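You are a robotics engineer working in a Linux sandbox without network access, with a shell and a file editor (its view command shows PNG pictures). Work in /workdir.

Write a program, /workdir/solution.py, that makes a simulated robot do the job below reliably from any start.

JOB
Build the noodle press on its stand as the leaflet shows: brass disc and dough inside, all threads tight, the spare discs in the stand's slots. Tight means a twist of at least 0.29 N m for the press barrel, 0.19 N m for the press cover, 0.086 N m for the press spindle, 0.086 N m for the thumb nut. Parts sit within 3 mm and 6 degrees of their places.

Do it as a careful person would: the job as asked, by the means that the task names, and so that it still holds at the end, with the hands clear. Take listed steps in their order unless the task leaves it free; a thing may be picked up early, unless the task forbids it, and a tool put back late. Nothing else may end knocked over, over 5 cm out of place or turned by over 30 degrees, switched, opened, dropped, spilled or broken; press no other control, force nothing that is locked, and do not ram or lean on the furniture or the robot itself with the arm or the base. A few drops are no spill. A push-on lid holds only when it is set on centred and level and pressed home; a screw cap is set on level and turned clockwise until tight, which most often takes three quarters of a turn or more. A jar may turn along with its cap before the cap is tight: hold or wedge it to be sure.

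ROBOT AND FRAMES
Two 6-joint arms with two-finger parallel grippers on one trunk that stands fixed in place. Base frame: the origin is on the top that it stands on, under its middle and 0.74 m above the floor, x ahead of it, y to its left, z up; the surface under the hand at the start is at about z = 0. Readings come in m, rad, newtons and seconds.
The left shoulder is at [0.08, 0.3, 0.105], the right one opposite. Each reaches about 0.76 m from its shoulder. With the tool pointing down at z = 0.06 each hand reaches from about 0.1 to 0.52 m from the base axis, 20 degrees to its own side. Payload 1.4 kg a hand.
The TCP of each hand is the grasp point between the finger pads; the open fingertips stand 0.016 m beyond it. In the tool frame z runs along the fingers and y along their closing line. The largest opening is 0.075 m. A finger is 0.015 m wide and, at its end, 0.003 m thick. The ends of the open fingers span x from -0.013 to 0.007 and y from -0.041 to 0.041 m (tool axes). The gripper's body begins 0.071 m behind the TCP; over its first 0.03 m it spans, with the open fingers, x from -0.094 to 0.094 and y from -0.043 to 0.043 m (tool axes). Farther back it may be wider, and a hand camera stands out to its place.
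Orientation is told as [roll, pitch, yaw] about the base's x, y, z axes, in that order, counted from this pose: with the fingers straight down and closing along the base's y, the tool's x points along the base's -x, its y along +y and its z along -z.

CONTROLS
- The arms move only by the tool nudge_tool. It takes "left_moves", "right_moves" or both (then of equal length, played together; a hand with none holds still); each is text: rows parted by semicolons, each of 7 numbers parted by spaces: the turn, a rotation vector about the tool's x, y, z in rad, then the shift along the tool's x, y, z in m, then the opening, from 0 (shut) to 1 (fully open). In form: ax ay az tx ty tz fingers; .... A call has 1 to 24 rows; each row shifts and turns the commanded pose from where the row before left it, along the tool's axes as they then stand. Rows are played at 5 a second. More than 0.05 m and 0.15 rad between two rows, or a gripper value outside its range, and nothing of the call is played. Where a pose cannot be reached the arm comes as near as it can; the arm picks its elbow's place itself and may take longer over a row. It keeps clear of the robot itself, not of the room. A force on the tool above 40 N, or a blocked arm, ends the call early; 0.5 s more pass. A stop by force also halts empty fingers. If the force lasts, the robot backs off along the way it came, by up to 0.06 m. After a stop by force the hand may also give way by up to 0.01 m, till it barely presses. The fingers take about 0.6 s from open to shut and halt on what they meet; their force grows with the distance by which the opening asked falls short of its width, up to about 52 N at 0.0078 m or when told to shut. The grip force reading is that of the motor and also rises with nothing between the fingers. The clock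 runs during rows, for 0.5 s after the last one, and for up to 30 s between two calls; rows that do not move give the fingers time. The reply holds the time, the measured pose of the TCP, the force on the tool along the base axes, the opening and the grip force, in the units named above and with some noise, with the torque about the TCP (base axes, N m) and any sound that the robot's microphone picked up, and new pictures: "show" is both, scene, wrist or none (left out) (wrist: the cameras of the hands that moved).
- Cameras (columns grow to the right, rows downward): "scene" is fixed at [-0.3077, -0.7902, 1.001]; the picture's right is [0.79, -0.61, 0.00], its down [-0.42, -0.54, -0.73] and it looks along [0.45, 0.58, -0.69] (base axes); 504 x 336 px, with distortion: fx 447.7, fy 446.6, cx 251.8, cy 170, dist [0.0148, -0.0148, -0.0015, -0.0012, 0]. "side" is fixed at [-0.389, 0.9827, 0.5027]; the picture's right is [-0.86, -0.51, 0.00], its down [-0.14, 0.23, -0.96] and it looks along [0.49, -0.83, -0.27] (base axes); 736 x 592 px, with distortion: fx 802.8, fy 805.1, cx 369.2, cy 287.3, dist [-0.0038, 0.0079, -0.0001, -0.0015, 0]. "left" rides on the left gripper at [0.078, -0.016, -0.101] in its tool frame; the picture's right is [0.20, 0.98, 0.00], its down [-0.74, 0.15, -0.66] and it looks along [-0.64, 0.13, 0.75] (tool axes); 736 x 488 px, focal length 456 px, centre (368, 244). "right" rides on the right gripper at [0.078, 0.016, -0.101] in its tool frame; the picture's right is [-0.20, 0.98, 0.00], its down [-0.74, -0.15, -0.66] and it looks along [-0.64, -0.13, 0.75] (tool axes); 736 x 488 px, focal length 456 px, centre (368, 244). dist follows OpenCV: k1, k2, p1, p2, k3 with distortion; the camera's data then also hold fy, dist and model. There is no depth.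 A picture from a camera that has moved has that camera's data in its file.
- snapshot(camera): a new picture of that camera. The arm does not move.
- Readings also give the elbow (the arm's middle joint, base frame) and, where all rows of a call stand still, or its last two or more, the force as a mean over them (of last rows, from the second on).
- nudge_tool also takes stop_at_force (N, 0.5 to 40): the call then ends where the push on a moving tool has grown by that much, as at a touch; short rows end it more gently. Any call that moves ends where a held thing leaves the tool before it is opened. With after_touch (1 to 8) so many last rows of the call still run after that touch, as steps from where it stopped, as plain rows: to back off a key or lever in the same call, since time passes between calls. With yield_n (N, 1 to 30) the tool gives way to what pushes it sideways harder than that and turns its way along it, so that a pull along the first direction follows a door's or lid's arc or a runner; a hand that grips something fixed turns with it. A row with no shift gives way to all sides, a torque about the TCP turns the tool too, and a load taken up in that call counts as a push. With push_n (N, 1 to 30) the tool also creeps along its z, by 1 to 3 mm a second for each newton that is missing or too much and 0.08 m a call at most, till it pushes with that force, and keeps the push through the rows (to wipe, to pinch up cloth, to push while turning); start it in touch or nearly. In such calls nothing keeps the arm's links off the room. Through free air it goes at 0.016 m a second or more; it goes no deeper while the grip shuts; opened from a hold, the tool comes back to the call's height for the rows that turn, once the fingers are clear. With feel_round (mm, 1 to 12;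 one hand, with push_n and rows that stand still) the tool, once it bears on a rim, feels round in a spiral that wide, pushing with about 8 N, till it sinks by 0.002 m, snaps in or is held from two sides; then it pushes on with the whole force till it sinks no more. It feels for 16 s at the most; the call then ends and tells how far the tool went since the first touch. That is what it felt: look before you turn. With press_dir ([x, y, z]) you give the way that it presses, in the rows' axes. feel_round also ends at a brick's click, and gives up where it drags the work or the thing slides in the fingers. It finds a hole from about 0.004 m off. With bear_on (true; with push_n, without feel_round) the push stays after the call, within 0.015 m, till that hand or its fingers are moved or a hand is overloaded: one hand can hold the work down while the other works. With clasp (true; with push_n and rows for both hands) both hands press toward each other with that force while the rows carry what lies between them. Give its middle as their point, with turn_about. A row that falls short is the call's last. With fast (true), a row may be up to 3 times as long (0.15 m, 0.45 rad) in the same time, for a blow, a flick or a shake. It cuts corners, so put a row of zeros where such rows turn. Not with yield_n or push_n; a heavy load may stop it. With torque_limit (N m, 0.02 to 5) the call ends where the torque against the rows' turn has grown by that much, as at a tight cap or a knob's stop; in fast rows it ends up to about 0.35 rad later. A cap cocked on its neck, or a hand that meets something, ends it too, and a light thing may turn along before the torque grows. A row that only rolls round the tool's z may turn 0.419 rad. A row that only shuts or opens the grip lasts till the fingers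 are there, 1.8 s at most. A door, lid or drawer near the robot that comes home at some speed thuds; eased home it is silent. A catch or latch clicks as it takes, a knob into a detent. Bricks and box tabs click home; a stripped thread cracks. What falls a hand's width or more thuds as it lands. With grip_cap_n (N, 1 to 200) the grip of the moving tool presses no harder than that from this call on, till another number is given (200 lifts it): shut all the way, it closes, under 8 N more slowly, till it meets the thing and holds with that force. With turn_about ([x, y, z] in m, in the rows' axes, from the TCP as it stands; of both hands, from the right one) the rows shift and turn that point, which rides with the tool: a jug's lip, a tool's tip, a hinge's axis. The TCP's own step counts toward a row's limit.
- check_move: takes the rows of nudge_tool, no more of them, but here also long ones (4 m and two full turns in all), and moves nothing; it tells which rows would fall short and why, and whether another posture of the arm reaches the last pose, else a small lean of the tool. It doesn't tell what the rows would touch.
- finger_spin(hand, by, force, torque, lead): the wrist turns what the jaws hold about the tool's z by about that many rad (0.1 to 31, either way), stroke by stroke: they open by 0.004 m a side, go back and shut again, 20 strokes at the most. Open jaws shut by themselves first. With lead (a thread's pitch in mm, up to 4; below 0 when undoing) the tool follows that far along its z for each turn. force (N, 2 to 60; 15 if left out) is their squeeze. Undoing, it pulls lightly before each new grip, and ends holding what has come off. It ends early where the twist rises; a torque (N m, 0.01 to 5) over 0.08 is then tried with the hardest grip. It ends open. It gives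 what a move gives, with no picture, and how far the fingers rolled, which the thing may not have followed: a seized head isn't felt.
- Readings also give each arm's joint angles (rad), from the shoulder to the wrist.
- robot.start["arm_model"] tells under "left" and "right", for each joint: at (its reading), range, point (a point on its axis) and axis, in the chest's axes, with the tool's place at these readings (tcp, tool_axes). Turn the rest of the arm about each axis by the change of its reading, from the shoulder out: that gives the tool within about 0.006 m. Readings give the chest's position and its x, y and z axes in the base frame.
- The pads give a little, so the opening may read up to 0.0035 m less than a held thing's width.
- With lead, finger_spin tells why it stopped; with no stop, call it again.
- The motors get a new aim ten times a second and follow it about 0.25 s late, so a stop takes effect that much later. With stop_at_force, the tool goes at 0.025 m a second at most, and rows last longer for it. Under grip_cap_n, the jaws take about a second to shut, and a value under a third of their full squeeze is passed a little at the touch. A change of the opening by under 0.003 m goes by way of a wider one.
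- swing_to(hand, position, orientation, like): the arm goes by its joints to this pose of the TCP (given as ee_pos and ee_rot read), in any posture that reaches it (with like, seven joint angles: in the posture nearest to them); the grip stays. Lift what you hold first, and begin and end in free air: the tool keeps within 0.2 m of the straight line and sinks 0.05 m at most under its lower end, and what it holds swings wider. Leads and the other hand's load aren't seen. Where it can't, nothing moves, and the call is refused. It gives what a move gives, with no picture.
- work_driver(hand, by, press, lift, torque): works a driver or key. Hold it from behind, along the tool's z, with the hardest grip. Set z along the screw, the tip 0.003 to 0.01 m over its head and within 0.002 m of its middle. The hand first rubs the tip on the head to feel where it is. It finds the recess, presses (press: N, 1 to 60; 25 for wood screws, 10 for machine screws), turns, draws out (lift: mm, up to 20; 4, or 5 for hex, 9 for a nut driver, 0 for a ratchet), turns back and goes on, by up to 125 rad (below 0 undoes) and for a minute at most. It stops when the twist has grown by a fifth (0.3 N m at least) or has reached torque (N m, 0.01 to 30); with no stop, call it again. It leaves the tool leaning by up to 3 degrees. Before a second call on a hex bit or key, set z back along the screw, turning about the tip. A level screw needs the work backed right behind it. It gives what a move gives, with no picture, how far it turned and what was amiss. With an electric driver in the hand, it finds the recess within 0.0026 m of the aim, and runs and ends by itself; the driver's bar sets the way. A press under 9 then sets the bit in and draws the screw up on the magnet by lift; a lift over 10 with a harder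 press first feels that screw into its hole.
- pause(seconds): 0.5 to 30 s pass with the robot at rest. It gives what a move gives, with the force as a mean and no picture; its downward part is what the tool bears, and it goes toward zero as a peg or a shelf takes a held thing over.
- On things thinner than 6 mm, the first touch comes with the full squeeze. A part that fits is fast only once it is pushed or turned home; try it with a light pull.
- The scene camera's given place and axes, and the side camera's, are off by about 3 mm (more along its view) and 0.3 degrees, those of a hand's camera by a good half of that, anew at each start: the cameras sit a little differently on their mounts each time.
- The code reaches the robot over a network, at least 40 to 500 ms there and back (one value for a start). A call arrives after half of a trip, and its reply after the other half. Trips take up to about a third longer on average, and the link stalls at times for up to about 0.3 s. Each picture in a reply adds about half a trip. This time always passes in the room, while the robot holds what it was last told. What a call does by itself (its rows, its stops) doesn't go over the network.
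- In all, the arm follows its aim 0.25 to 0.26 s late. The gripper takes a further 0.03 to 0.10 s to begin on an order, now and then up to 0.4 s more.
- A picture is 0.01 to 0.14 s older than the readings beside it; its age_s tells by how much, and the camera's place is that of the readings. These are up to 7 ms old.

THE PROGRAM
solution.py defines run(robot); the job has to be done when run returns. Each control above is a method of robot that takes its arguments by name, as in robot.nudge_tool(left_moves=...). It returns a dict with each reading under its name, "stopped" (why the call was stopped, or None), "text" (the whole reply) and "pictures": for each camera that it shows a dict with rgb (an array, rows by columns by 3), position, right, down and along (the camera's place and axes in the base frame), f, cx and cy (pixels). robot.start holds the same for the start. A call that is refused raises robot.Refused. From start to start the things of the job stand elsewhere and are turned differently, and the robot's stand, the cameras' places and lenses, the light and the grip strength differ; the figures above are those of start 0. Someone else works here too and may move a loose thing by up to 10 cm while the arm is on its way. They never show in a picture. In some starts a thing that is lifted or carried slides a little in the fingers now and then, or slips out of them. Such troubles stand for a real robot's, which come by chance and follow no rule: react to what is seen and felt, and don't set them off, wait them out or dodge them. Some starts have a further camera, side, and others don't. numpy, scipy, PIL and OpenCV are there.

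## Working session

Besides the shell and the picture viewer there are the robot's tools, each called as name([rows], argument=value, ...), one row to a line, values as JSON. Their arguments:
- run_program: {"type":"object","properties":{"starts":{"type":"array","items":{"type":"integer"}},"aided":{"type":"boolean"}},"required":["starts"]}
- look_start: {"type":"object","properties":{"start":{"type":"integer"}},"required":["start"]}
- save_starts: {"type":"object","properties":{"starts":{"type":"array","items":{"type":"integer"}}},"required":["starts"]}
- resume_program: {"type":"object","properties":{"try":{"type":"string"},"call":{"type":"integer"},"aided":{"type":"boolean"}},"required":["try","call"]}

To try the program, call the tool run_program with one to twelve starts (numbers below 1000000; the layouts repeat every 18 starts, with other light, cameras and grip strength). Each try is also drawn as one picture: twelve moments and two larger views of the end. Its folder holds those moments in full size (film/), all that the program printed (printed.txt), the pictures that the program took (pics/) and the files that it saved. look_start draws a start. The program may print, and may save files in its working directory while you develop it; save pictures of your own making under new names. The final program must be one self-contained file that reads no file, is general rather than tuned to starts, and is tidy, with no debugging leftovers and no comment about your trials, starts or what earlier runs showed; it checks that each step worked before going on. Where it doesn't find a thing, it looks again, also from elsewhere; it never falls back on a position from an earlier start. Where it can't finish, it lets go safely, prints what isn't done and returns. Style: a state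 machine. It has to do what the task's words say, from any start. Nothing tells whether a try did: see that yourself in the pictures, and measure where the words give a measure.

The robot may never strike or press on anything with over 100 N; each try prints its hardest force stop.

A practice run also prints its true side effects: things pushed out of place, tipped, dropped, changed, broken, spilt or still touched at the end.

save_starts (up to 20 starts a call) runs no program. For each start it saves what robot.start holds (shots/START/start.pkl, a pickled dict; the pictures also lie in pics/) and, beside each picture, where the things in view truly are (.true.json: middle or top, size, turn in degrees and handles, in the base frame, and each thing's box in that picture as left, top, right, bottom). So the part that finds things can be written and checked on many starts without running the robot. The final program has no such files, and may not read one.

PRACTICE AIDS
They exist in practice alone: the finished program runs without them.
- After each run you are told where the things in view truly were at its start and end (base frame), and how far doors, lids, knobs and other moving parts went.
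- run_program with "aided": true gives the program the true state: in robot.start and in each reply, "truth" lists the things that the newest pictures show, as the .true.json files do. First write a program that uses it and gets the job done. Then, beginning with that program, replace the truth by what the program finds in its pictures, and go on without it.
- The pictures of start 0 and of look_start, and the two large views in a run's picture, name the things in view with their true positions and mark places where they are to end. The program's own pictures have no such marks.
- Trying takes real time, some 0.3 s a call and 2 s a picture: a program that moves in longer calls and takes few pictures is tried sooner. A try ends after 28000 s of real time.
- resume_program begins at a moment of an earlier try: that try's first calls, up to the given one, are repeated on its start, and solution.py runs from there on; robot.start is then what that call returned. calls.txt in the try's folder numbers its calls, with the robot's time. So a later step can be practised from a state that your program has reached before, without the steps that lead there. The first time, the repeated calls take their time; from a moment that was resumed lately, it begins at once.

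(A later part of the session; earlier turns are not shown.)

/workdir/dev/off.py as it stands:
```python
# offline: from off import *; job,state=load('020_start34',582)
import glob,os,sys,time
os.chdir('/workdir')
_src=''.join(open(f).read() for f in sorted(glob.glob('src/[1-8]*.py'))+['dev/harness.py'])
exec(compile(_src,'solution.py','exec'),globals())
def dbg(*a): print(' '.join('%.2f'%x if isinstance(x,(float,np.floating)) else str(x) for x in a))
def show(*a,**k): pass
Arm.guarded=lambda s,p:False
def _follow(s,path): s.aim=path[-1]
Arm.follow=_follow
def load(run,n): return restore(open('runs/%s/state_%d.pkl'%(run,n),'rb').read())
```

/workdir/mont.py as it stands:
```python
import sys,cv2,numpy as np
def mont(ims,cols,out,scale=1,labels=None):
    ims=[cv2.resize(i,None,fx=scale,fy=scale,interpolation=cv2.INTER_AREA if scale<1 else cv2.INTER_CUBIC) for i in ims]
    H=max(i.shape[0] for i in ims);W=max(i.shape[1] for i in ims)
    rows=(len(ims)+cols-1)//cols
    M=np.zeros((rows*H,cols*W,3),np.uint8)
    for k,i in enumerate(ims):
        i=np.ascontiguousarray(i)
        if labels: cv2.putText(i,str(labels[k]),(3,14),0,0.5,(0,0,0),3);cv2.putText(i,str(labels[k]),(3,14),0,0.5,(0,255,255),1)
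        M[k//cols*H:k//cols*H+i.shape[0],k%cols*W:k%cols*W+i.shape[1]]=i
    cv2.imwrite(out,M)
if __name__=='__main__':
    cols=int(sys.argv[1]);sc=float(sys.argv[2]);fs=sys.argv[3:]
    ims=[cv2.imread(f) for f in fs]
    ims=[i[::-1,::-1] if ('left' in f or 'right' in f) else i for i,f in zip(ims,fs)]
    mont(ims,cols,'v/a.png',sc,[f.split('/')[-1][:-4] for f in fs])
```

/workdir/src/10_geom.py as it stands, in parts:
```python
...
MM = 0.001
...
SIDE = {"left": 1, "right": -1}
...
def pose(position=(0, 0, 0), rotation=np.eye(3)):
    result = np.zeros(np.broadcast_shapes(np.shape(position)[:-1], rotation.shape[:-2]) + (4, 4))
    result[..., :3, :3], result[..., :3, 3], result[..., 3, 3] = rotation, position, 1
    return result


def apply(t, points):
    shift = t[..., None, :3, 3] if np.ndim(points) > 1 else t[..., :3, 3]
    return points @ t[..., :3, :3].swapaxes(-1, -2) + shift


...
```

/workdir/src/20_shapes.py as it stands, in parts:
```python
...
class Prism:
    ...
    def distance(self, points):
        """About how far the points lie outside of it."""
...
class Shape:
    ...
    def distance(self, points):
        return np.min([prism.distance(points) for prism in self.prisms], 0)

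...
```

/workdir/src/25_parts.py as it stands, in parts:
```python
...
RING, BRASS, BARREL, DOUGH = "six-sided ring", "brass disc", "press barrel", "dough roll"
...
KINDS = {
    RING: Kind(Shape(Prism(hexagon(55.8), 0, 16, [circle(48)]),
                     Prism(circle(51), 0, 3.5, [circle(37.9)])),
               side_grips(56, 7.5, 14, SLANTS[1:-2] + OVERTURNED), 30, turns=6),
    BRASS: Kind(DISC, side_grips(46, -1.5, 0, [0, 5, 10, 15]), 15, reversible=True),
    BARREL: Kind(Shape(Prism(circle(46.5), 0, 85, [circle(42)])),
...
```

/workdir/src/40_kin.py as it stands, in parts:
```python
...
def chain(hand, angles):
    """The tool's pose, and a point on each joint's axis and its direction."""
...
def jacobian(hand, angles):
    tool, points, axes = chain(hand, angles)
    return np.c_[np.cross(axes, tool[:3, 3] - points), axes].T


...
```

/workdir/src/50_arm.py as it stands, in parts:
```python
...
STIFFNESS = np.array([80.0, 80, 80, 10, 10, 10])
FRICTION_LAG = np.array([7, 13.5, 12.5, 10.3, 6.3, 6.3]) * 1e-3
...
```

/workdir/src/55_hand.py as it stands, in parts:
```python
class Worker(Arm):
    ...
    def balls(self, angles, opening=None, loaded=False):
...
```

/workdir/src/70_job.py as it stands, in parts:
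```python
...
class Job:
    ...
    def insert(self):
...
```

View /workdir/v/a.png

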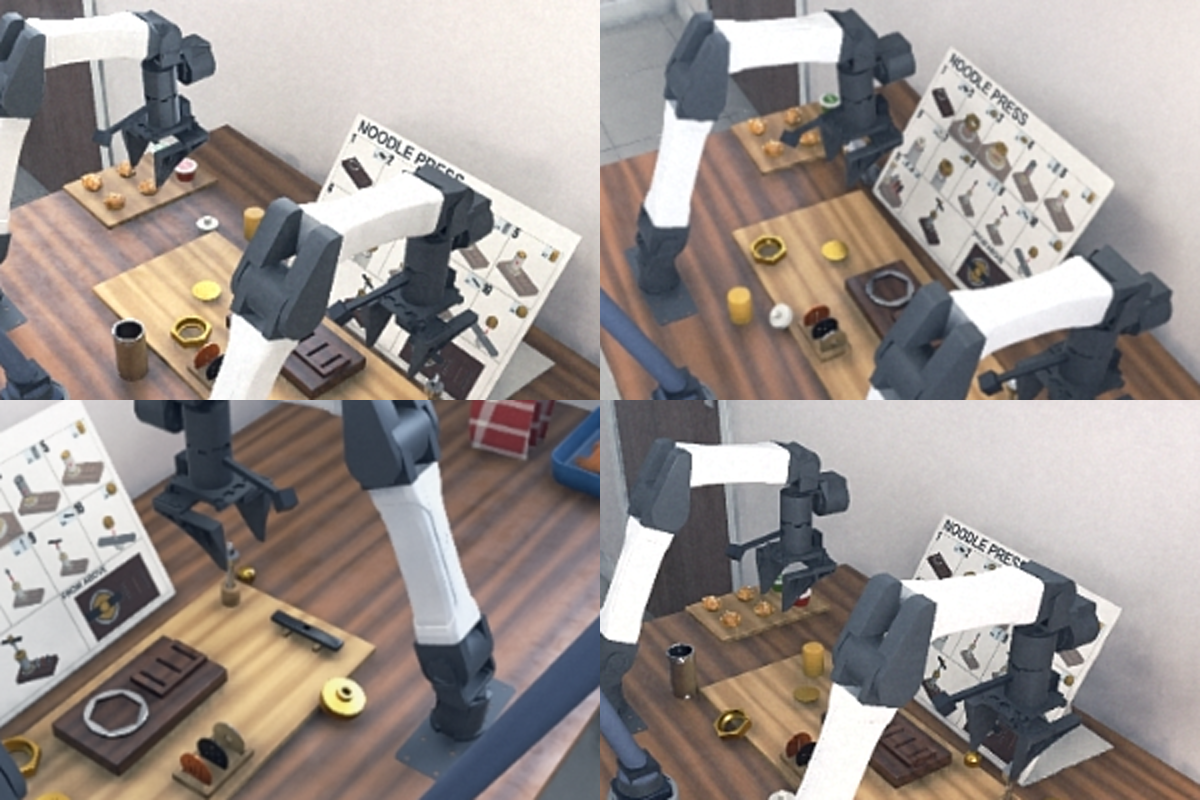

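```bash
cd /workdir && for s in 19 34; do echo "--- $s"; grep -h " out \| back \|stair\|== aim" runs/021_start$s/log.txt | head -26 | cut -c11-150; done; for s in 31 28 18 26 33; do echo "--- $s"; grep -h " out \| back " runs/021_start$s/log.txt | sed -n '1,2p;7,8p' | cut -c11-150; done
```

```text
--- 19
 == aim dough roll real 926
 out [-0. -0. -1.] [ 1.32 -2.02 -6.61 -4.69  1.18  1.89] [ 2.19 -0.38  3.3 ]
 back [-0. -0. -1.] [-2.4  -8.89 -5.12 -5.32  3.74  2.44] [ 0.47 -1.46  5.11] w 30.00 5.90
 out [-1. -0. -0.] [ 1.48 -6.18 -6.8  -1.17  6.57  4.61] [ 0.7  -0.19  4.55]
 back [-1. -0. -0.] [ -2.71 -10.6   -2.86  -6.12  -1.14   2.72] [ 0.57 -0.65  5.23] w 30.00 5.80
 out [0. 1. 0.] [-0.76 -3.53 -6.39 -2.21 -4.17  4.08] [ 0.92 -0.58  3.56]
 back [0. 1. 0.] [  1.41 -10.08   1.4  -10.63   4.19   3.54] [ 1.15 -0.95  4.03] w 30.00 5.80
 == aim press barrel real 997
 out [-0. -0. -1.] [  1.58 -15.72  -9.38  -4.96   9.59   1.3 ] [3.92 0.36 9.03]
 back [-0. -0. -1.] [  0.85 -13.35 -16.58  -5.43   9.11  -0.15] [ 4.67 -0.37 10.06] w 45.50 42.10
 out [-1. -0. -0.] [  2.82 -12.2  -14.72   1.71  10.79   0.69] [ 2.94 -0.1   9.08]
 back [-1. -0. -0.] [ -4.41 -11.19 -16.01  -4.58   5.17   3.54] [ 3.   -2.55  8.8 ] w 45.50 42.10
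 out [0. 1. 0.] [  0.73  -8.19 -19.14   2.54  -2.19  -4.17] [ 3.14 -0.86  8.81]
 back [0. 1. 0.] [  0.74  -9.97 -17.18  -2.04   8.93   2.27] [ 3.23 -1.69  8.56] w 45.50 42.10
 stair 0.50 [ 0.53  0.67  1.66 -0.01 -0.73 -0.22]
 stair 1 [ 0.38  0.92  1.59  0.5  -0.55  0.23]
 stair 1.50 [ 1.02  1.67  1.71  0.99 -0.61  0.74]
 stair 2 [1.36 2.16 2.1  1.52 0.58 1.5 ]
 stair 2 [1.47 2.29 2.23 1.67 0.62 1.56]
 stair 1 [0.88 2.21 2.21 1.19 0.45 1.2 ]
 stair 0.50 [0.7  2.28 2.08 0.96 0.46 0.99]
 stair 0 [0.77 1.92 1.61 0.31 0.21 0.59]
 stair -0.50 [-0.05  1.49  1.16  0.21  0.24  0.26]
 stair -1 [-0.1   0.94  0.23 -0.05 -0.6  -0.69]
 stair -1.50 [-0.71  0.03  0.35 -0.72 -1.54 -1.21]
 stair -1.50 [-0.64  0.03  0.29 -0.75 -1.7  -1.02]
--- 34
 == aim dough roll real 941
 out [-0. -0. -1.] [-1.38 -5.44 -5.87 -3.67 -0.26  1.75] [1.36 0.18 4.21]
 back [-0. -0. -1.] [ 0.38 -8.41  0.61 -7.4   1.86  1.97] [0.58 0.76 3.37] w 30.00 6.60
 out [-1. -0. -0.] [-0.74 -5.28 -4.36 -3.33 -1.2  -3.17] [0.18 0.98 3.52]
 back [-1. -0. -0.] [  0.42 -10.33   5.36 -11.41   2.99  -1.61] [0.78 0.24 2.9 ] w 30.00 6.20
 out [0. 1. 0.] [ -0.42 -10.75   1.77  -6.79  -1.86  -3.22] [-0.16  0.85  4.03]
 back [0. 1. 0.] [ 7.29 -6.5  -0.07 -3.95 -5.59 -6.27] [-1.29  2.    2.75] w 30.00 6.50
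 == aim piston real 1002
 out [-0. -0. -1.] [  2.86   2.07 -10.07   1.46  -2.22   2.26] [0.44 2.46 2.29]
 back [-0. -0. -1.] [ 4.73 -2.45 -1.88 -2.31 -1.97 -2.28] [-0.85  2.59  1.45] w 12.00 17.40
 out [-1. -0. -0.] [ 1.37 -3.64 -0.67  0.15 -4.78 -3.77] [-0.73  0.63  1.58]
 back [-1. -0. -0.] [ 4.73 -9.32  8.23 -9.75 -0.39 -2.12] [-0.63  1.23  1.41] w 12.00 17.60
 out [0. 1. 0.] [ 0.19 -4.1   0.93 -1.71 -6.4   0.15] [-0.11  0.11  1.28]
 back [0. 1. 0.] [ 5.88 -0.85 -4.09  1.11 -0.09 -3.47] [-0.98  2.1   1.55] w 12.00 17.60
 stair 0.50 [-0.27  0.19  0.26  0.6  -0.12  0.65]
 stair 1 [ 0.13  0.52  0.35  0.75 -0.21  0.48]
 stair 1.50 [0.44 0.99 1.09 1.26 0.18 1.39]
 stair 2 [0.89 1.97 1.44 2.03 1.08 1.84]
 stair 2 [1.   1.93 1.56 1.91 1.35 1.72]
 stair 1 [0.78 1.86 1.56 1.54 1.05 1.52]
 stair 0.50 [0.43 1.79 0.9  1.37 0.81 1.35]
 stair 0 [0.18 1.31 0.69 1.   0.81 1.08]
 stair -0.50 [-0.26  0.89 -0.11  0.6   0.22  0.46]
 stair -1 [-0.84  0.51 -1.27  0.19 -0.22  0.47]
 stair -1.50 [-1.45  0.27 -1.72  0.08 -0.47 -0.45]
 stair -1.50 [-1.5   0.17 -1.81 -0.08 -0.52 -0.37]
--- 31
 out [-0. -0. -1.] [ 1.11 -9.03  1.75 -7.54 -2.43 -0.6 ] [0.21 0.6  3.27]
 back [-0. -0. -1.] [  0.3  -10.16   5.11 -12.89  -0.44   0.28] [0.94 0.7  2.72] w 31.60 3.90
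 out [-0. -0. -1.] [ 0.84 -7.17 -4.94 -5.97  3.7  -5.34] [0.68 2.39 4.43]
 back [-0. -0. -1.] [  1.59 -12.05  -2.7  -11.02   4.07  -3.2 ] [0.83 2.91 5.65] w 54.90 32.50
--- 28
 out [-0. -0. -1.] [-0.1  -8.47  4.58 -8.49 -1.55 -4.04] [0.6  0.11 2.19]
 back [-0. -0. -1.] [ -0.01 -14.42  11.17 -11.14  -3.62  -4.12] [-0.14 -0.82  2.24] w 34.80 1.50
 out [-0. -0. -1.] [ -3.29 -10.47 -11.05   2.15   6.92   8.83] [2.28 0.19 6.65]
 back [-0. -0. -1.] [ -2.93 -18.57   1.39 -11.66   5.29   5.75] [2.06 0.07 6.22] w 45.60 50.00
--- 18
 out [-0. -0. -1.] [-4.46 -1.92 -2.43 -4.33  5.    3.58] [ 2.16 -0.45  1.79]
 back [-0. -0. -1.] [-5.16 -4.25 -6.99 -0.49  5.46  4.14] [ 1.88 -0.96  3.17] w 31.90 3.60
 out [-0. -0. -1.] [  1.13  -9.85 -11.58   5.5  -24.33  -2.82] [ 2.47 -0.02  8.69]
 back [-0. -0. -1.] [  1.42  -3.73 -10.66   3.18 -23.95  -3.57] [ 2.56 -0.05  6.88] w 53.90 36.10
--- 26
 out [-0. -0. -1.] [ 0.01  1.45 -9.42 -4.89 -3.92 -3.65] [2.98 0.92 3.38]
 back [-0. -0. -1.] [ 1.29 -8.8  -2.4  -8.52 -2.3  -4.42] [0.96 1.   4.42] w 32.00 3.10
 out [-0. -0. -1.] [  1.84 -11.15  -8.72 -27.28  10.51  -5.05] [ 4.68 -3.06 14.11]
 back [-0. -0. -1.] [ -2.92 -18.92 -13.01 -36.6   14.45  -2.88] [ 3.3  -6.38 22.38] w 45.20 44.50
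--- 33
 out [-0. -0. -1.] [  5.02  -9.32  -3.89  -5.03 -14.33  -2.59] [2.86 2.04 8.66]
 back [-0. -0. -1.] [  4.26   5.53 -25.17  19.95 -14.75  -3.97] [2.28 1.97 5.81] w 32.00 3.90
 out [-0. -0. -1.] [  1.53 -12.15   1.94 -11.53  11.65   0.44] [0.38 3.47 4.84]
 back [-0. -0. -1.] [ 3.06 -6.32 -9.81 -4.02 10.06  1.05] [0.65 3.92 5.65] w 54.60 40.20
```

```bash
cd /workdir && cat > dev/w1.py <<'EOF'
from off import *
def sent(run):
    f=open('runs/%s/sent.pkl'%run,'rb'); o=[]
    while True:
        try: o.append(pickle.load(f))
        except EOFError: return o
if __name__=='__main__':
  D=[]
  for s in (19,31,34,28,18,26,33):
    run='021_start%d'%s; S=sent(run)
    states=sorted(int(f.split('_')[-1][:-4]) for f in glob.glob('runs/%s/state_*.pkl'%run))
    R=[]
    for n,hand,ld,st,cmds,before,after,aim,rep in S:
        if len(cmds)<4 or st in('insert','set_down') or norm(cmds[-1]-cmds[-2])>1e-9 or norm(cmds[0]-cmds[-1])<1e-9: continue
        d=(cmds[-1]-aim)/FRICTION_LAG
        g=np.zeros(6)
        if ld:
            if st=='pick': continue
            job,_=load(run,max(k for k in states if k<=n)); arm=[a for a in job.arms if a.hand==hand][0]
            tool=chain(hand,aim)[0]; com=apply(tool@arm.held,KINDS[ld].middle)
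            g=jacobian(hand,aim).T@np.r_[Z,np.cross(com-tool[:3,3],Z)]/STIFFNESS
        R.append((s,hand,ld,st,d,cmds[-1]-after,g,aim))
    D+=R
    for hand in SIDE:
        r=[x for x in R if x[1]==hand and not x[2]]
        o=[]
        for j in range(6):
            q=[x for x in r if abs(x[4][j])>0.99]
            A=np.array([[x[4][j],1] for x in q]); b=np.array([x[5][j] for x in q]); c=np.linalg.lstsq(A,b,rcond=None)[0]
            o.append('%5.1f %5.1f (%3.1f)'%(c[0]*1e3,c[1]*1e3,(A@c-b).std()*1e3))
        print(s,hand[0],len(r),' | '.join(o))
  for name in KINDS:
    r=[x for x in D if x[2]==name]
    if not r: continue
    J=[jacobian(x[1],x[7])[:3] for x in r]
    a=np.array([j@x[6] for j,x in zip(J,r)]); b=np.array([j@(x[5]-x[4]*FRICTION_LAG) for j,x in zip(J,r)])
    w=(a*b).sum()/(a*a).sum(); A=np.array([x[6] for x in r]); B=np.array([x[5]-x[4]*FRICTION_LAG for x in r])
    print(name,len(r),'w %.2f'%w,'res',np.sqrt(((b-w*a)**2).mean(0))/MM,'per joint',(A*B).sum(0)/((A*A).sum(0)+1e-12))
EOF
cd dev; python3 w1.py
```

```text
19 l 33   6.3   0.3 (3.1) |   7.8  -1.1 (5.2) |   7.1  -2.5 (5.6) |   6.1   4.1 (4.5) |   6.9  -1.6 (5.1) |   6.8  -1.3 (4.9)
19 r 21   4.7  -0.7 (3.3) |   8.2  -2.6 (3.5) |   8.7   1.6 (4.6) |   7.9  -0.9 (5.3) |   7.1   0.9 (3.1) |   6.5   0.5 (4.6)
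31 l 21   3.9   1.2 (2.7) |  10.1   0.9 (4.2) |   9.0   0.2 (4.4) |   7.4  -1.5 (3.7) |   5.7  -1.2 (3.9) |   6.8  -0.0 (4.1)
31 r 32   3.6   1.0 (2.5) |   9.2  -1.1 (3.5) |  10.0   0.3 (4.2) |   7.2  -2.8 (3.7) |   6.0  -0.3 (2.9) |   5.4  -1.1 (3.0)
34 l 21   4.1   1.7 (2.6) |  10.2  -0.1 (2.7) |   8.6  -1.4 (3.7) |   7.5   0.5 (4.7) |   6.3  -0.4 (2.6) |   5.8  -0.5 (4.1)
34 r 32   5.1   0.4 (3.1) |   8.4  -1.5 (3.9) |   9.2  -0.4 (4.0) |   7.9  -0.2 (3.7) |   5.9   2.6 (4.2) |   4.7   0.8 (4.6)
28 l 21   3.8  -1.4 (2.6) |   9.4   0.9 (3.9) |  10.0  -1.6 (4.2) |   7.3  -0.9 (3.1) |   6.4  -0.5 (4.7) |   5.4   0.6 (3.3)
28 r 31   3.8  -1.0 (2.3) |   9.1  -1.9 (3.3) |   7.8   2.6 (5.2) |   6.1  -2.9 (3.0) |   5.6   1.3 (2.6) |   5.4  -0.0 (4.5)
18 l 21   4.7   0.9 (3.8) |   8.3   0.9 (3.5) |  10.0  -1.4 (5.1) |   5.3  -1.0 (5.5) |   4.8  -1.0 (2.8) |   6.5  -1.2 (4.4)
18 r 32   4.7  -1.7 (3.8) |   8.7   0.5 (3.7) |   8.7  -3.4 (5.4) |   6.4   1.1 (4.1) |   7.5   1.0 (2.1) |   8.3   2.1 (2.3)
26 l 25   4.5  -1.0 (3.8) |  10.5  -0.2 (4.8) |  10.7   0.4 (5.0) |   7.3  -0.4 (4.3) |   5.0  -0.2 (4.0) |   7.1   0.3 (4.1)
26 r 29   3.7   0.2 (2.6) |   9.6   0.1 (3.8) |   9.4  -4.3 (4.2) |   5.7   2.6 (3.5) |   3.8   0.5 (2.5) |   5.9  -0.5 (3.3)
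33 l 26   4.1   0.9 (3.7) |   9.1   2.8 (3.7) |  10.7  -3.1 (5.6) |   6.5  -0.1 (5.1) |   6.3  -1.2 (3.4) |   7.0  -1.8 (4.1)
33 r 29   5.9   0.6 (3.4) |   8.4  -2.2 (4.8) |  10.2  -0.4 (3.7) |   5.1  -1.4 (4.2) |   5.4   0.2 (1.5) |   7.0  -0.2 (4.5)
press barrel 30 w 2.08 res [1.66 1.99 4.71] per joint [0.   2.46 2.39 1.73 3.71 2.65]
dough roll 70 w 0.91 res [1.23 1.1  1.56] per joint [ 0.    1.08  0.95  0.73  0.72 -2.15]
piston 10 w 0.33 res [1.12 1.32 1.51] per joint [ 0.    0.64 -0.1   0.61 -1.67 19.6 ]
press cover 30 w 1.80 res [0.71 1.28 2.16] per joint [0.   1.93 1.65 1.5  1.77 1.35]
steel disc 26 w 0.74 res [1.07 1.22 2.3 ] per joint [ 0.    1.27  0.76 -0.6   1.39  5.97]
copper disc 27 w 0.92 res [0.7  1.01 1.71] per joint [ 0.    0.78  1.8  -1.07  0.72  2.55]
black disc 28 w 0.84 res [0.88 1.22 1.65] per joint [ 0.    0.39  1.81 -0.72  0.84 -2.  ]
```

```bash
cd /workdir && cat src/20_shapes.py; ls runs/020_start34/pics | tail -8; ls runs/020_start34/d05[6-9]*; cat dev/lib.py
```

```text
# ---------------------------------------------------------------------------------------------
# Shapes: everything is a stack of upright prisms, given in millimetres
# ---------------------------------------------------------------------------------------------

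ROUND = 12  # an outline with so many corners stands for a circle


def circle(diameter, x=0, y=0, corners=40):
    angles = np.arange(corners) * 2 * np.pi / corners
    return (np.c_[np.cos(angles), np.sin(angles)] * diameter / 2 + [x, y]) * MM


def hexagon(flats, x=0, y=0):
    return circle(flats / np.cos(30 * DEG), x, y, 6)


def rectangle(length, width, x=0, y=0):
    return (np.array([[1, 1], [-1, 1], [-1, -1], [1, -1]]) * [length / 2, width / 2] + [x, y]) * MM


def side_normals(outline):
    along = unit(np.roll(outline, -1, 0) - outline)
    return np.c_[along[:, 1], -along[:, 0]]


def distance_beside(outline, points):
    if len(outline) >= ROUND:
        centre = outline.mean(0)
        return norm(points[..., :2] - centre, axis=-1) - norm(outline[0] - centre)
    normals = side_normals(outline)
    return (points[..., :2] @ normals.T - (normals * outline).sum(1)).max(-1)


def span_inside(outline, grow, points, rays):
    """Where along each ray it enters and leaves a convex outline."""
    normals = side_normals(outline)
    room = (normals * outline).sum(1) + grow - points[:, :2] @ normals.T
    speed = rays[:, :2] @ normals.T + 1e-12
    cut = room / speed
    return np.where(speed < 0, cut, -np.inf).max(1), np.where(speed > 0, cut, np.inf).min(1)


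class Prism:
    """A convex outline with convex holes, drawn out between two heights."""

    def __init__(self, outline, low, high, holes=(), bevel=0.0, spacing=2.0, rims=(True, True)):
        self.outline, self.holes = outline, holes
        self.low, self.high, self.bevel = low * MM, high * MM, bevel * MM
        self.spacing, self.rims = spacing * MM, rims
        self.corners = np.array([[*corner, z] for z in (self.low, self.high) for corner in outline])

    def edges(self):
        """Rows of point, tangent, the two face normals, bevel and sharpness along all edges."""
        rows = []

        def add(a, b, face, other, bevel, sharp):
            count = max(1, round(norm(b - a) / self.spacing))
            for part in (np.arange(count) + 0.5) / count:
                rows.append([*(a + part * (b - a)), *unit(b - a), *face, *other, bevel, sharp])

        for outline, way in [(self.outline, 1)] + [(hole, -1) for hole in self.holes]:
            faces = np.c_[way * side_normals(outline), np.zeros(len(outline))]
            bevel = self.bevel if way > 0 else 0
            for i, (a, b) in enumerate(zip(outline, np.roll(outline, -1, 0))):
                for z, face, drawn in zip((self.low, self.high), (-Z, Z), self.rims):
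                    if drawn:
                        add(np.r_[a, z], np.r_[b, z], face, faces[i], bevel, bevel < 5 * MM)
                if way > 0:
                    sharp = len(outline) < ROUND
                    add(np.r_[a, self.low + bevel], np.r_[a, self.high - bevel],
                        faces[i - 1], faces[i], bevel * sharp, sharp)
        return np.array(rows)

    def hides(self, points, eye):
        slack = 0.3 * self.bevel + 0.25 * MM
        rays = eye - points
        heights = np.array([[self.low + slack], [self.high - slack]])
        cuts = (heights - points[:, 2]) / (rays[:, 2] + 1e-12)
        enter, leave = span_inside(self.outline, -slack, points, rays)
        enter = np.maximum(np.maximum(enter, cuts.min(0)), 0)
        leave = np.minimum(np.minimum(leave, cuts.max(0)), 1)
        hidden = enter < leave
        for hole in self.holes:
            first, last = span_inside(hole, slack, points, rays)
            hidden &= (first > enter) | (last < leave)
        return hidden

    def distance(self, points):
        """About how far the points lie outside of it."""
        beside = distance_beside(self.outline, points)
        for hole in self.holes:
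            beside = np.maximum(beside, -distance_beside(hole, points))
        over = np.maximum(self.low - points[..., 2], points[..., 2] - self.high)
        return np.where((beside > 0) & (over > 0), np.hypot(beside, over), np.maximum(beside, over))


class Shape:
    def __init__(self, *prisms):
        self.prisms = prisms
        self.rows = np.vstack([prism.edges() for prism in prisms])

    def hides(self, points, eye):
        return np.any([prism.hides(points, eye) for prism in self.prisms], 0)

    def distance(self, points):
        return np.min([prism.distance(points) for prism in self.prisms], 0)

    def contour(self, eye):
        """Points and tangents of the edges that an eye sees, all in the shape's own frame."""
        rays = eye - self.rows[:, :3]
        one, two = (rays * self.rows[:, 6:9]).sum(1) > 0, (rays * self.rows[:, 9:12]).sum(1) > 0
        shown = (one != two) | (one & (self.rows[:, 13] > 0))
        rows, rays, border = self.rows[shown], rays[shown], (one != two)[shown]
        outward = unit(rows[:, 6:9] + rows[:, 9:12])
        grazing = unit(np.cross(rows[:, 3:6], rays))
        grazing *= np.sign((grazing * outward).sum(1))[:, None]
        bulge = np.where(border[:, None], grazing, outward) - np.sqrt(2) * outward
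        points = rows[:, :3] + rows[:, 12:13] * bulge
        seen = ~self.hides(points, eye)
        return points[seen], rows[seen, 3:6]


class Group:
    """Several shapes, each at its place, that count as one."""

    def __init__(self, members):
        self.members = members

    def contour(self, eye):
        found = []
        for index, (shape, place) in enumerate(self.members):
            points, tangents = shape.contour(apply(inv(place), eye))
            points, tangents = apply(place, points), tangents @ place[:3, :3].T
            seen = ~hidden(points, eye, self.members[:index] + self.members[index + 1:])
            found.append((points[seen], tangents[seen]))
        return [np.vstack(column) for column in zip(*found)]


def hidden(points, eye, things):
    """Which points lie behind any of these pairs of a shape and its place."""
    behind = np.zeros(len(points), bool)
    for shape, place in things:
        back = inv(place)
        behind[~behind] = shape.hides(apply(back, points[~behind]), apply(back, eye))
    return behind


class Wires:
    """Edges that are always in sight."""

    def __init__(self, lines):
        points, tangents = [], []
        for a, b in lines:
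            count = int(norm(b - a) / MM) + 2
            points += [a + (b - a) * (i + 0.5) / count for i in range(count)]
            tangents += [unit(b - a)] * count
        self.points, self.tangents = np.array(points), np.array(tangents)

    def contour(self, eye):
        return self.points, self.tangents


636_right.json
636_right.png
642_right.json
642_right.png
644_right.json
644_right.png
648_right.json
648_right.png
runs/020_start34/d0560_101_locate.jpg
runs/020_start34/d0571_102_locate.jpg
runs/020_start34/d0582_103_locate.jpg
runs/020_start34/d0588_104_refit.jpg
runs/020_start34/d0590_105_refit.jpg
runs/020_start34/d0594_106_held.jpg
import glob,os,pickle,sys
sys.path.insert(0,'/workdir')
for _f in sorted(glob.glob('/workdir/src/[0-9]*.py')):
    exec(compile(open(_f).read(),_f,'exec'))
from mont import mont
np.set_printoptions(precision=2,suppress=True,linewidth=170)
def draw(view,items,scale=1,others=(),im=None,crop=None):
    if im is None: im=cv2.resize(view.rgb[:,:,::-1].copy(),None,fx=scale,fy=scale,interpolation=cv2.INTER_CUBIC)
    cols=[(0,255,0),(255,0,255),(255,255,0),(0,0,255),(255,0,0)]
    for k,(sh,pl) in enumerate(items):
        p,n=view.contour(sh,pl); p=p[view.sees(p,others)]
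        for u in (view.project(p)+0.5)*scale-0.5: cv2.circle(im,(int(round(u[0])),int(round(u[1]))),0 if scale<1.5 else 1,cols[k%5],-1)
    if crop is not None:
        c=((view.project(np.array(crop[0]))+0.5)*scale).astype(int); w,h=int(crop[1]*scale),int(crop[2]*scale)
        im=cv2.getRectSubPix(im,(w|1,h|1),(float(c[0]),float(c[1])))
    return np.ascontiguousarray(im[::-1,::-1])
import b as _b
def load(run,tags=None):
    log,_=pickle.load(open(f'/workdir/runs/{run}/log.pkl','rb')); mount={};out=[]
    for l in log:
        h=l['hand']
        if h not in SIDE: continue
        v=View(l['pic']); g=l['read'][h+'_grip_width']
        if h not in mount:
            Ms=[inv(pose(k['read'][h+'_ee_pos'],_b.rpy2R(k['read'][h+'_ee_rot'])))@camera_pose(k['pic']) for k in log if k['hand']==h]
            M=np.median(Ms,0);M[:3,:3]=Rotation.from_matrix(M[:3,:3]).as_matrix(); c=v.camera;v.camera=M; W=finger_wires(h,g)
            mv=np.array([pose(M[:3,:3]@[a*MM,c_*MM,0]) for a in np.arange(-6,6.1,.5) for c_ in np.arange(-6,6.1,.5)])
            f=Fit([v],W,np.eye(4),spread(2,0.2),(6,4,2),pivot=M[:3,3],start=mv[rate_moves([v],W,np.eye(4),mv,3).argmax()]); mount[h]=(M,inv(f.place)@M); v.camera=c
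        if tags and l['tag'] not in tags: continue
        v.read=v.camera@inv(mount[h][0]); v.mount=mount[h][1]; v.camera=v.read@v.mount; v.hand=h; v.l=l; mask_fingers(v,v.read,g); out.append(v)
    return out
def dbg(*a): pass
def show(*a,**k): pass
U=np.array([MM]*3+[DEG]*3)
def state(path):
    st=pickle.load(open('/workdir/runs/'+path,'rb'))
    def mk(c,d): o=c.__new__(c); o.__dict__.update(d); return o
    job=mk(Job,st['job']); job.room=mk(Room,st['room']); job.arms=[]
    for a,c in st['arms']:
        a=mk(Worker,a); a.calibration=mk(Calibration,c); a.room=job.room; job.arms.append(a)
    job.arms[0].other,job.arms[1].other=job.arms[::-1]
    return job,st
def nominal(board=(0.34,0,0)):
    class R: start=pickle.load(open('/workdir/shots/0/start.pkl','rb'))
    room=Room(pose(board)); arms=[Worker(R,h,room) for h in SIDE]; arms[0].other,arms[1].other=arms[::-1]
    return room,arms
import json
def views(run):
    log,board,arms=pickle.load(open(f'/workdir/runs/{run}/log.pkl','rb')); out=[]
    fs=sorted(glob.glob(f'/workdir/runs/{run}/pics/*.png')); fs=[f[:-4] for f in fs if '/000_' not in f][2:]
    for l,f in zip(log,fs):
        p=json.load(open(f+'.json')); p['rgb']=cv2.imread(f+'.png')[:,:,::-1]
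        v=View(p); v.camera=l['camera']; mask_fingers(v,l['tool'],l['width']); v.l=l; v.tag=l['tag']; out.append(v)
    return out,board
```

```bash
cd /workdir && ls runs/020_start34/pics/*.png | tail -7; python3 -c "
import cv2,numpy as np,glob
fs=sorted(glob.glob('runs/020_start34/pics/*.png'))[-7:-3]
ims=[cv2.imread(f)[::-1,::-1] for f in fs]
cv2.imwrite('v/a.png',np.vstack([np.hstack(ims[:2]),np.hstack(ims[2:])]))"
```

```text
runs/020_start34/pics/623_left.png
runs/020_start34/pics/624_right.png
runs/020_start34/pics/635_left.png
runs/020_start34/pics/636_right.png
runs/020_start34/pics/642_right.png
runs/020_start34/pics/644_right.png
runs/020_start34/pics/648_right.png
```

View /workdir/v/a.png

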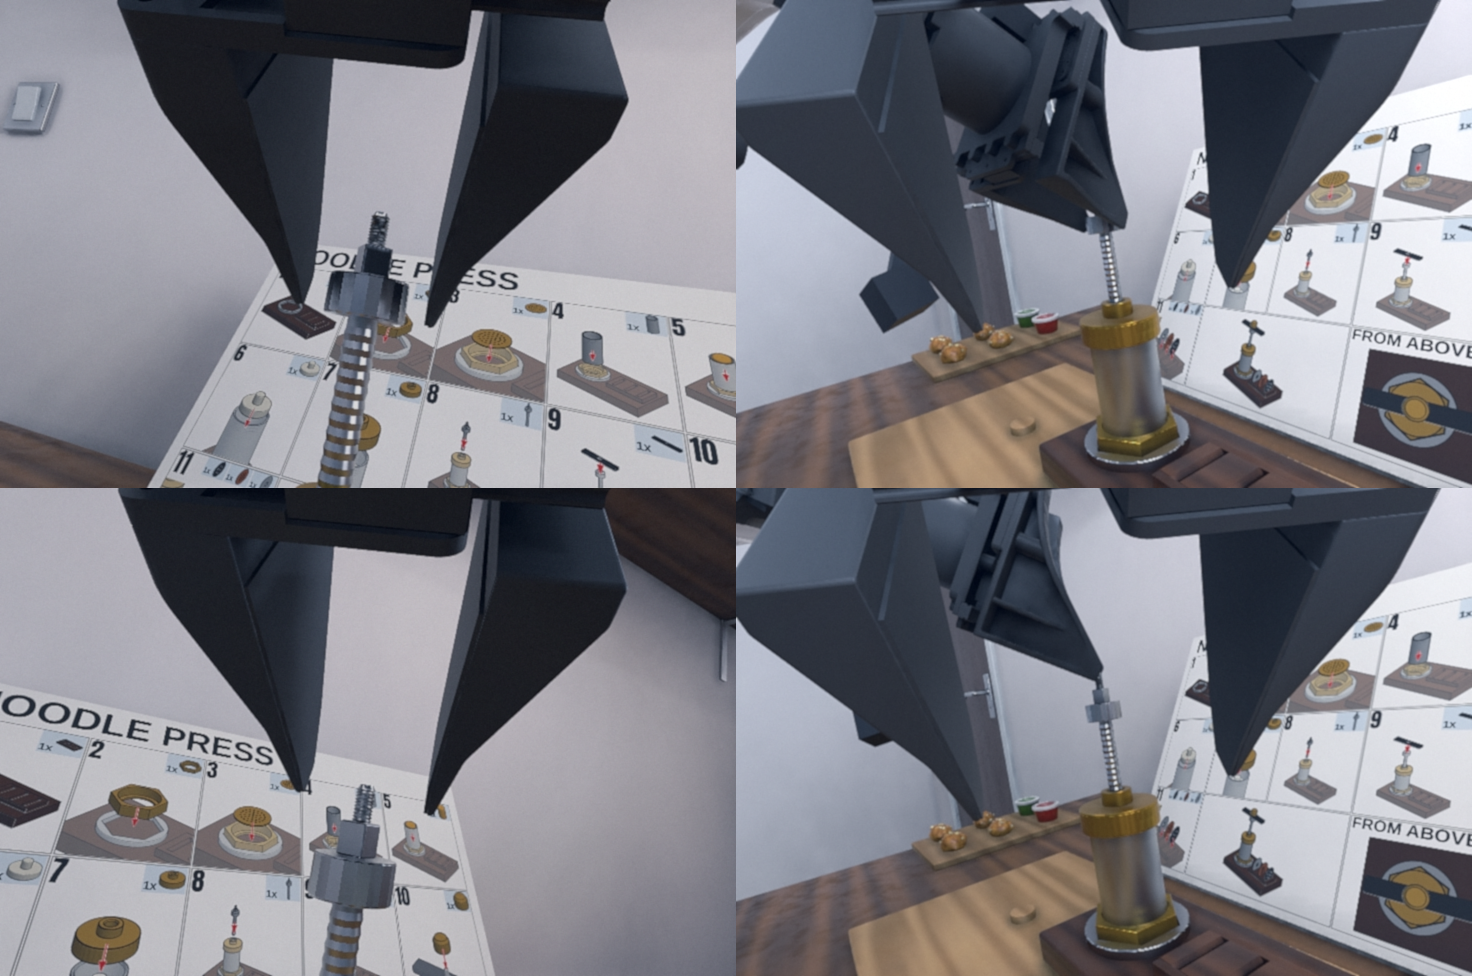

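```bash
cd /workdir && grep -h "locate" runs/021*/log.txt runs/020*/log.txt | grep "disc\|ring" | cut -c11-130; grep -v " cal " runs/021_start34/log.txt | sed -n '/== pick copper/,/== pick black/p' | cut -c1-150; grep -v " cal \|stair" runs/021_start33/log.txt | sed -n '/== pick dough/,/== aim press/p' | cut -c1-150 | grep -v " out \| back "
```

```text
 locate steel disc 0.57 193 [ 2.6  -0.4  24.53] [  0.13 -57.29] yaw 0.13 [0.57 0.57 0.57 0.36 0.26]
 locate copper disc 0.59 185 [ 1.41  1.36 23.95] [  0.34 -57.29] yaw 0.34 [0.59 0.59 0.22 0.24 0.22]
 locate black disc 0.54 185 [ 0.96 -0.15 23.45] [ -0.53 -57.29] yaw -0.53 [0.53 0.54 0.37 0.28 0.22]
 locate steel disc 0.51 210 [ 2.52  0.7  23.78] [ -0.34 -57.29] yaw -0.34 [0.5  0.5  0.51 0.27 0.29]
 locate copper disc 0.58 197 [ 1.68  0.43 24.73] [ -0.02 -57.3 ] yaw -0.02 [0.58 0.58 0.58 0.29 0.29]
 locate black disc 0.52 205 [ 1.43 -0.04 22.48] [ -0.32 -57.28] yaw -0.32 [0.52 0.52 0.29 0.29 0.26]
 locate steel disc 0.55 193 [ 1.77  0.26 23.22] [  1.09 -57.26] yaw 1.09 [0.55 0.54 0.54 0.3  0.3 ]
 locate copper disc 0.62 181 [ 1.11 -0.46 22.46] [ -0.36 -57.29] yaw -0.36 [0.62 0.62 0.37 0.37 0.31]
 locate black disc 0.49 197 [ 1.06 -0.31 22.43] [ -0.6  -57.29] yaw -0.60 [0.49 0.49 0.23 0.23 0.13]
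 locate steel disc 0.49 195 [ 1.99  0.19 21.38] [ -0.71 -57.29] yaw -0.71 [0.49 0.49 0.43 0.24 0.26]
 locate copper disc 0.52 197 [ 1.53  0.96 21.61] [ -0.25 -57.29] yaw -0.25 [0.52 0.51 0.32 0.15 0.19]
 locate black disc 0.48 203 [ 0.95  0.52 22.45] [ -0.26 -57.29] yaw -0.26 [0.44 0.48 0.48 0.21 0.13]
 locate steel disc 0.43 204 [ 2.79  0.51 23.53] [ -0.17 -57.29] yaw -0.17 [0.43 0.43 0.42 0.23 0.21]
 locate copper disc 0.46 195 [ 0.13  0.35 24.61] [ -0.15 -57.29] yaw -0.15 [0.45 0.46 0.45 0.25 0.24]
 locate black disc 0.43 177 [ 2.31  0.07 21.4 ] [  1.94 -57.26] yaw 1.94 [0.43 0.26 0.26 0.25 0.2 ]
 locate steel disc 0.52 194 [ 1.01 -0.01 23.22] [  0.13 -57.3 ] yaw 0.13 [0.52 0.52 0.3  0.28 0.27]
 locate copper disc 0.52 192 [ 2.5  -1.84 21.02] [ -0.56 -57.29] yaw -0.56 [0.53 0.52 0.35 0.29 0.27]
 locate black disc 0.30 182 [ 0.93  0.49 19.55] [  0.09 -57.3 ] yaw 0.09 [0.3  0.14 0.13 0.13 0.12]
 locate steel disc 0.39 201 [ 2.69  0.06 22.21] [ -0.08 -57.29] yaw -0.08 [0.39 0.39 0.29 0.28 0.25]
 locate copper disc 0.34 173 [ 2.51 -0.05 23.83] [  0.44 -57.21] yaw 0.45 [0.28 0.34 0.2  0.19 0.2 ]
 locate black disc 0.33 183 [ 1.31 -0.15 21.75] [ -0.29 -57.29] yaw -0.29 [0.32 0.33 0.21 0.21 0.17]
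 locate six-sided ring 0.48 460 [0.21 1.23 0.23] [0.   0.13] yaw 0.13 [0.48 0.48 0.48 0.24 0.21]
 locate brass disc 0.47 206 [-0.8   0.1  15.55] [-1.85 -0.03] yaw -0.06 [0.49 0.5  0.24 0.47 0.23]
 locate six-sided ring 0.51 452 [ 0.7  -0.07 -1.46] [-0.08  0.54] yaw -0.16 [0.51 0.51 0.22 0.21 0.17]
 locate brass disc 0.40 219 [ 1.   -0.68 15.25] [-0.97  2.06] yaw -0.28 [0.48 0.32 0.26 0.4  0.25]
 locate six-sided ring 0.41 468 [ 0.42 -0.43  0.68] [0.24 0.46] yaw 0.46 [0.41 0.41 0.41 0.34 0.21]
 locate brass disc 0.38 191 [ 0.67 -1.06 15.32] [-5.59 -1.35] yaw 0.19 [0.16 0.16 0.29 0.38 0.31]
 locate six-sided ring 0.66 461 [0.34 0.59 0.34] [-0.02 -0.02] yaw -0.48 [0.65 0.66 0.65 0.34 0.26]
 locate brass disc 0.41 238 [-0.75  0.03 17.11] [1.07 0.39] yaw 0.16 [0.61 0.32 0.22 0.42 0.41]
 188   327 == pick copper disc real 1143
 188   327 grasp right grip 0 pitch 15.00 total 0.46 take 0.32 min 0.32 0.14 relays 0
 194   338 refit copper disc 0.63 98 [-2.68  0.59  2.21  0.41 -0.03 -0.21]
 196   342 refit copper disc 0.64 96 [-0.11 -0.51  0.65 -0.27  0.03 -0.12]
 196   342 at grip [ 0.34 -0.83 -2.64 -0.17  0.28 -0.13]
 197   346 at grip [-0.4   0.86 -1.19 -0.26  0.31 -0.07]
 198   349 width 1.50 17.70
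 199   351   !! MOVED copper disc [0.251, -0.07, 0.035] [0.252, -0.069, 0.07] -177.00 90
 200   351 in hand 0.62 48 [-0.73  0.91  0.84  0.26 -0.57  0.21] width 1.50
 200   351 == carry copper disc real 1162
 200   351 delivery 0.15 relayed inf
 202   356 == aim copper disc real 1166
 204   360   !! MOVED press barrel [0.433, 0.117, 0.055] [0.365, 0.149, 0.055] -140.00 0
 205   360 in hand 0.59 48 [ 0.01  0.13 -0.1   0.25 -0.09 -0.23] width 1.50
 208   364 in hand 0.51 48 [ 0.3   0.06 -0.38 -0.02  0.01  0.09] width 1.50
 208   364   parent 0.53 367 [ 0.2   0.66  0.08  0.02 -0.02  0.12]
 208   364   parent 0.51 456 [-0.3  -0.33 -0.18  0.   -0.13 -0.16]
 208   364   sight 0.42 135 [ 1.84 -0.96 -2.46  0.02 -0.11  0.04] off [-0.31 -3.23 31.95] [-0.64 57.29]
 211   369 in hand 0.52 48 [ 0.09  0.23 -0.27 -0.23 -0.08 -0.71] width 1.50
 211   369   parent 0.52 375 [ 0.35  0.02  0.01  0.13 -0.07  0.09]
 211   369   parent 0.50 462 [-0.04 -0.12  0.16 -0.04 -0.12 -0.13]
 211   369   sight 0.42 140 [ 2.06 -0.43 -2.89 -0.03 -0.13 -0.06] off [-0.07 -0.52 37.57] [-0.61 57.29]
 214   374 in hand 0.41 56 [ 0.15  0.83 -0.29 -0.5  -0.12 -2.49] width 1.50
 214   374   parent 0.52 370 [ 0.42  0.09  0.04  0.07 -0.01  0.04]
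 214   374   parent 0.50 463 [ 0.21  0.01  0.38 -0.05 -0.08 -0.1 ]
 214   374   sight 0.34 146 [ 1.81 -0.76 -3.    1.14 -0.05 -0.83] off [-0.93 -0.97 38.2 ] [-1.76 57.26]
 217   379 in hand 0.36 63 [ 1.32  0.48  0.17 -2.45  1.45 -0.57] width 1.50
 217   379   parent 0.48 344 [ 0.62 -0.03  0.37  0.1  -0.09  0.09]
 217   379   parent 0.50 462 [ 0.38  0.09  0.57 -0.08 -0.09 -0.08]
 217   379   sight 0.31 149 [ 2.64 -1.07 -2.39  2.2  -0.17 -1.53] off [-0.45 -1.57 38.6 ] [-0.72 57.18]
 217   379 == insert copper disc real 1203
 219   388 lowered 25.00 [-1.06  4.25 28.01] lag [-1.7  -8.6   3.1   2.96 -8.36  1.76]
 219   388   TRUTH er disc [ 382 -171   41   88] yaw -111 tilt 86
 221   392 lowered 20.00 [-2.26  3.48 25.1 ] lag [ -0.57  -4.35   6.27  -6.2  -11.15  -1.2 ]
 221   392   TRUTH er disc [ 381 -171   37   85] yaw -113 tilt 86
 224   398 == check copper disc real 1236
 226   398 locate copper disc 0.34 173 [ 2.51 -0.05 23.83] [  0.44 -57.21] yaw 0.45 [0.28 0.34 0.2  0.19 0.2 ]
 226   398   TRUTH er disc [ 381 -171   37   85] yaw -114 tilt 85 s stand [ 380 -120   12   49] yaw -90 tilt 0
 226   398 == choose_step copper disc real 1240
 226   398 == find black disc real 1240
 226   398 == pick black disc real 1240
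  84    86 == pick dough roll real 117
  84    86 grasp left grip 0 pitch 30.36 total 1.92 take 1.33 min 1.33 0.01 relays 0
  90   116 refit dough roll 0.77 84 [-0.61  0.68  0.23 -0.14 -0.44 -0.07]
  92   122 refit dough roll 0.61 84 [-0.89  0.02  0.17  0.32  0.06 -0.13]
  92   122 at grip [-2.16  1.35 -2.69  0.    0.04  0.23]
  93   127 at grip [ 0.36  1.45 -1.18  0.28  0.1   0.05]
  94   160 width 31.80 3.20
  95   162   !! MOVED dough roll [0.167, -0.058, 0.019] [0.167, -0.058, 0.051] -91.00 90
  96   162 in hand 0.78 47 [-2.7   1.42  2.17 -0.86  0.46  0.83] width 32.00
  96   162 == carry dough roll real 816
  96   162 delivery 0.61 relayed inf
  98   170 == aim dough roll real 824
 105   209 in hand 0.78 45 [-0.08  0.13  0.29 -0.14 -0.32  0.14] width 32.00
 105   209   TRUTH gh roll [ 381 -124  149  205] yaw 3 tilt 1
 108   215 in hand 0.85 46 [-0.11  0.14  0.3  -0.24 -0.09  0.2 ] width 32.00
 112   224   !! MOVED piston [0.356, 0.185, 0.012] [0.351, 0.183, 0.012] 150.00 0
 114   227 refit dough roll 0.76 84 [-4.05  1.35 -0.66  0.79 -0.32 -0.11]
 114   227   TRUTH gh roll [367  92  12  68] yaw 33 tilt 0
 114   227 == choose_step dough roll real 916
 114   227 == find press cover real 916
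 114   227 == pick press cover real 916
 114   227 grasp right grip 4 pitch 9.90 total 3.89 take 2.52 min 2.52 0.01 relays 0
 120   246 refit press cover 0.41 312 [ 0.63  0.29  1.24 -2.21  0.06 -0.1 ]
 122   250 refit press cover 0.37 306 [ 1.44  0.12 -1.06  1.85  0.51 -0.1 ]
 122   250 at grip [-2.76  2.42 -0.96 -1.63 -0.03  0.35]
 123   254 at grip [-0.8  -1.53 -0.52 -0.06  0.6  -0.01]
 124   256 width 54.60 40.80
 125   258   !! MOVED press cover [0.177, -0.363, 0.013] [0.183, -0.364, 0.044] -34.00 1
 126   258 in hand 0.44 281 [-0.29 -0.5   1.24  0.06  0.35 -0.7 ] width 54.60
 126   258 == carry press cover real 955
 126   258 delivery 1.27 relayed inf
 128   266 == aim press cover real 964
```

```bash
cd /workdir && grep -h "MOVED\|SETBACK" runs/020_start34/log.txt | head -5; grep " 20[0-6] " runs/021_start34/log.txt | cut -c1-120; sed -n 200,206p runs/021_start34/calls.txt; cat > /tmp/a.py <<'EOF'
import sys; sys.path.insert(0,'/workdir/dev')
from w1 import *
job,_=load('021_start34',202)
for n,hand,ld,st,cmds,before,after,aim,rep in sent('021_start34'):
    if 160<n<206 and (hand=='left' or n>199):
        arm=[a for a in job.arms if a.hand==hand][0]; T=arm.calibration.tool(cmds)[:,:3,3]
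        c,r=arm.balls(cmds); d=(KINDS[BARREL].shape.distance(apply(inv(pose([0.433,0.117,0.012])),c))-r).min()
        print(n,hand,st,T[0],T[-1],'gap to barrel',d/MM)
EOF
python3 /tmp/a.py; for s in 19 31 34 28 18 26 33; do grep -h -A1 "locate.*disc" runs/021_start$s/log.txt | grep TRUTH | cut -c18-75; done
```

```text
  93   144   !! MOVED six-sided ring [0.253, -0.227, 0.02] [0.254, -0.227, 0.053] -47.00 0
 126   195   !! MOVED brass disc [0.35, 0.065, 0.021] [0.351, 0.064, 0.056] -90.00 0
 161   245   !! MOVED press barrel [0.433, 0.117, 0.055] [0.428, 0.119, 0.08] -134.00 1
 181   274   !! MOVED brass disc [0.382, -0.075, 0.048] [0.38, -0.074, 0.042] -110.00 0
 182   278   !! MOVED six-sided ring [0.38, -0.075, 0.046] [0.383, -0.078, 0.047] -33.00 1
 118   202 cal right 0.53 62 [-0.31 -0.95  0.17 -0.13 -0.03  0.06]
 118   202 refit piston 0.46 166 [ 0.17  0.24  0.14 -1.35  0.62  0.33]
 118   202 at grip [-0.75 -1.56 -1.88  0.96 -0.39 -0.4 ]
 119   206 at grip [ 1.14 -0.4  -1.24 -0.25  0.14 -0.1 ]
 188   327 locate steel disc 0.39 201 [ 2.69  0.06 22.21] [ -0.08 -57.29] yaw -0.08 [0.39 0.39 0.29 0.28 0.25]
 200   351 cal right 0.56 582 [-0.7   0.77  0.55 -0.1   0.05  0.06]
 200   351 in hand 0.62 48 [-0.73  0.91  0.84  0.26 -0.57  0.21] width 1.50
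 200   351 == carry copper disc real 1162
 200   351 delivery 0.15 relayed inf
 202   356 == aim copper disc real 1166
 204   360   !! MOVED press barrel [0.433, 0.117, 0.055] [0.365, 0.149, 0.055] -140.00 0
 205   360 cal right 0.55 514 [-0.97  0.73 -0.28 -0.14 -0.12  0.06]
 205   360 in hand 0.59 48 [ 0.01  0.13 -0.1   0.25 -0.09 -0.23] width 1.50
200 351.5 s snapshot
201 353.0 s check_move
202 355.9 s nudge_tool
203 356.5 s check_move
204 360.2 s nudge_tool
205 360.7 s snapshot
206 363.9 s nudge_tool
166 left aim [0.32 0.28 0.2 ] [ 0.32 -0.03  0.14] gap to barrel 55.47475963609526
190 left pick [0.32 0.   0.15] [0.3 0.3 0.2] gap to barrel 56.33304097989864
202 right carry [ 0.25 -0.07  0.12] [ 0.37 -0.18  0.11] gap to barrel 202.09067711541084
204 left aim [0.32 0.28 0.19] [ 0.33 -0.07  0.1 ] gap to barrel 25.358918376304313
H el disc [381   9  33  89] yaw 0 tilt 90 s stand [380  30
H er disc [381 -22  34  88] yaw 0 tilt 90 s stand [380  30
H ck disc [381 -52  34  89] yaw 0 tilt 90 s stand [380  30
H el disc [ 381 -142   38   85] yaw 180 tilt 90 s stand [ 
H er disc [ 380 -172   35   87] yaw -180 tilt 90 s stand [
H ck disc [ 381 -201   28   94] yaw -3 tilt 88 s stand [ 3
H el disc [ 381 -142   36   86] yaw 179 tilt 90 s stand [ 
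H er disc [ 381 -171   37   85] yaw -114 tilt 85 s stand [
H ck disc [ 381 -201   35   87] yaw -160 tilt 87 s stand [
H el disc [ 381 -192   34   88] yaw 0 tilt 90 s stand [ 38
H er disc [ 381 -221   33   89] yaw 0 tilt 90 s stand [ 38
H ck disc [ 380 -251   35   87] yaw 0 tilt 90 s stand [ 38
H el disc [ 331 -142   33   89] yaw 0 tilt 90 s stand [ 33
H er disc [ 331 -171   33   89] yaw 0 tilt 90 s stand [ 33
H ck disc [ 331 -202   34   89] yaw 0 tilt 90 s stand [ 33
H el disc [ 381 -192   34   88] yaw 0 tilt 90 s stand [ 38
H er disc [ 381 -222   33   89] yaw 0 tilt 90 s stand [ 38
H ck disc [ 380 -252   29   94] yaw -1 tilt 90 s stand [ 3
H el disc [ 381 -192   36   86] yaw 180 tilt 90 s stand [ 
H er disc [ 381 -223   36   86] yaw 179 tilt 90 s stand [ 
H ck disc [ 379 -249   36   86] yaw -59 tilt 80 s stand [ 
```

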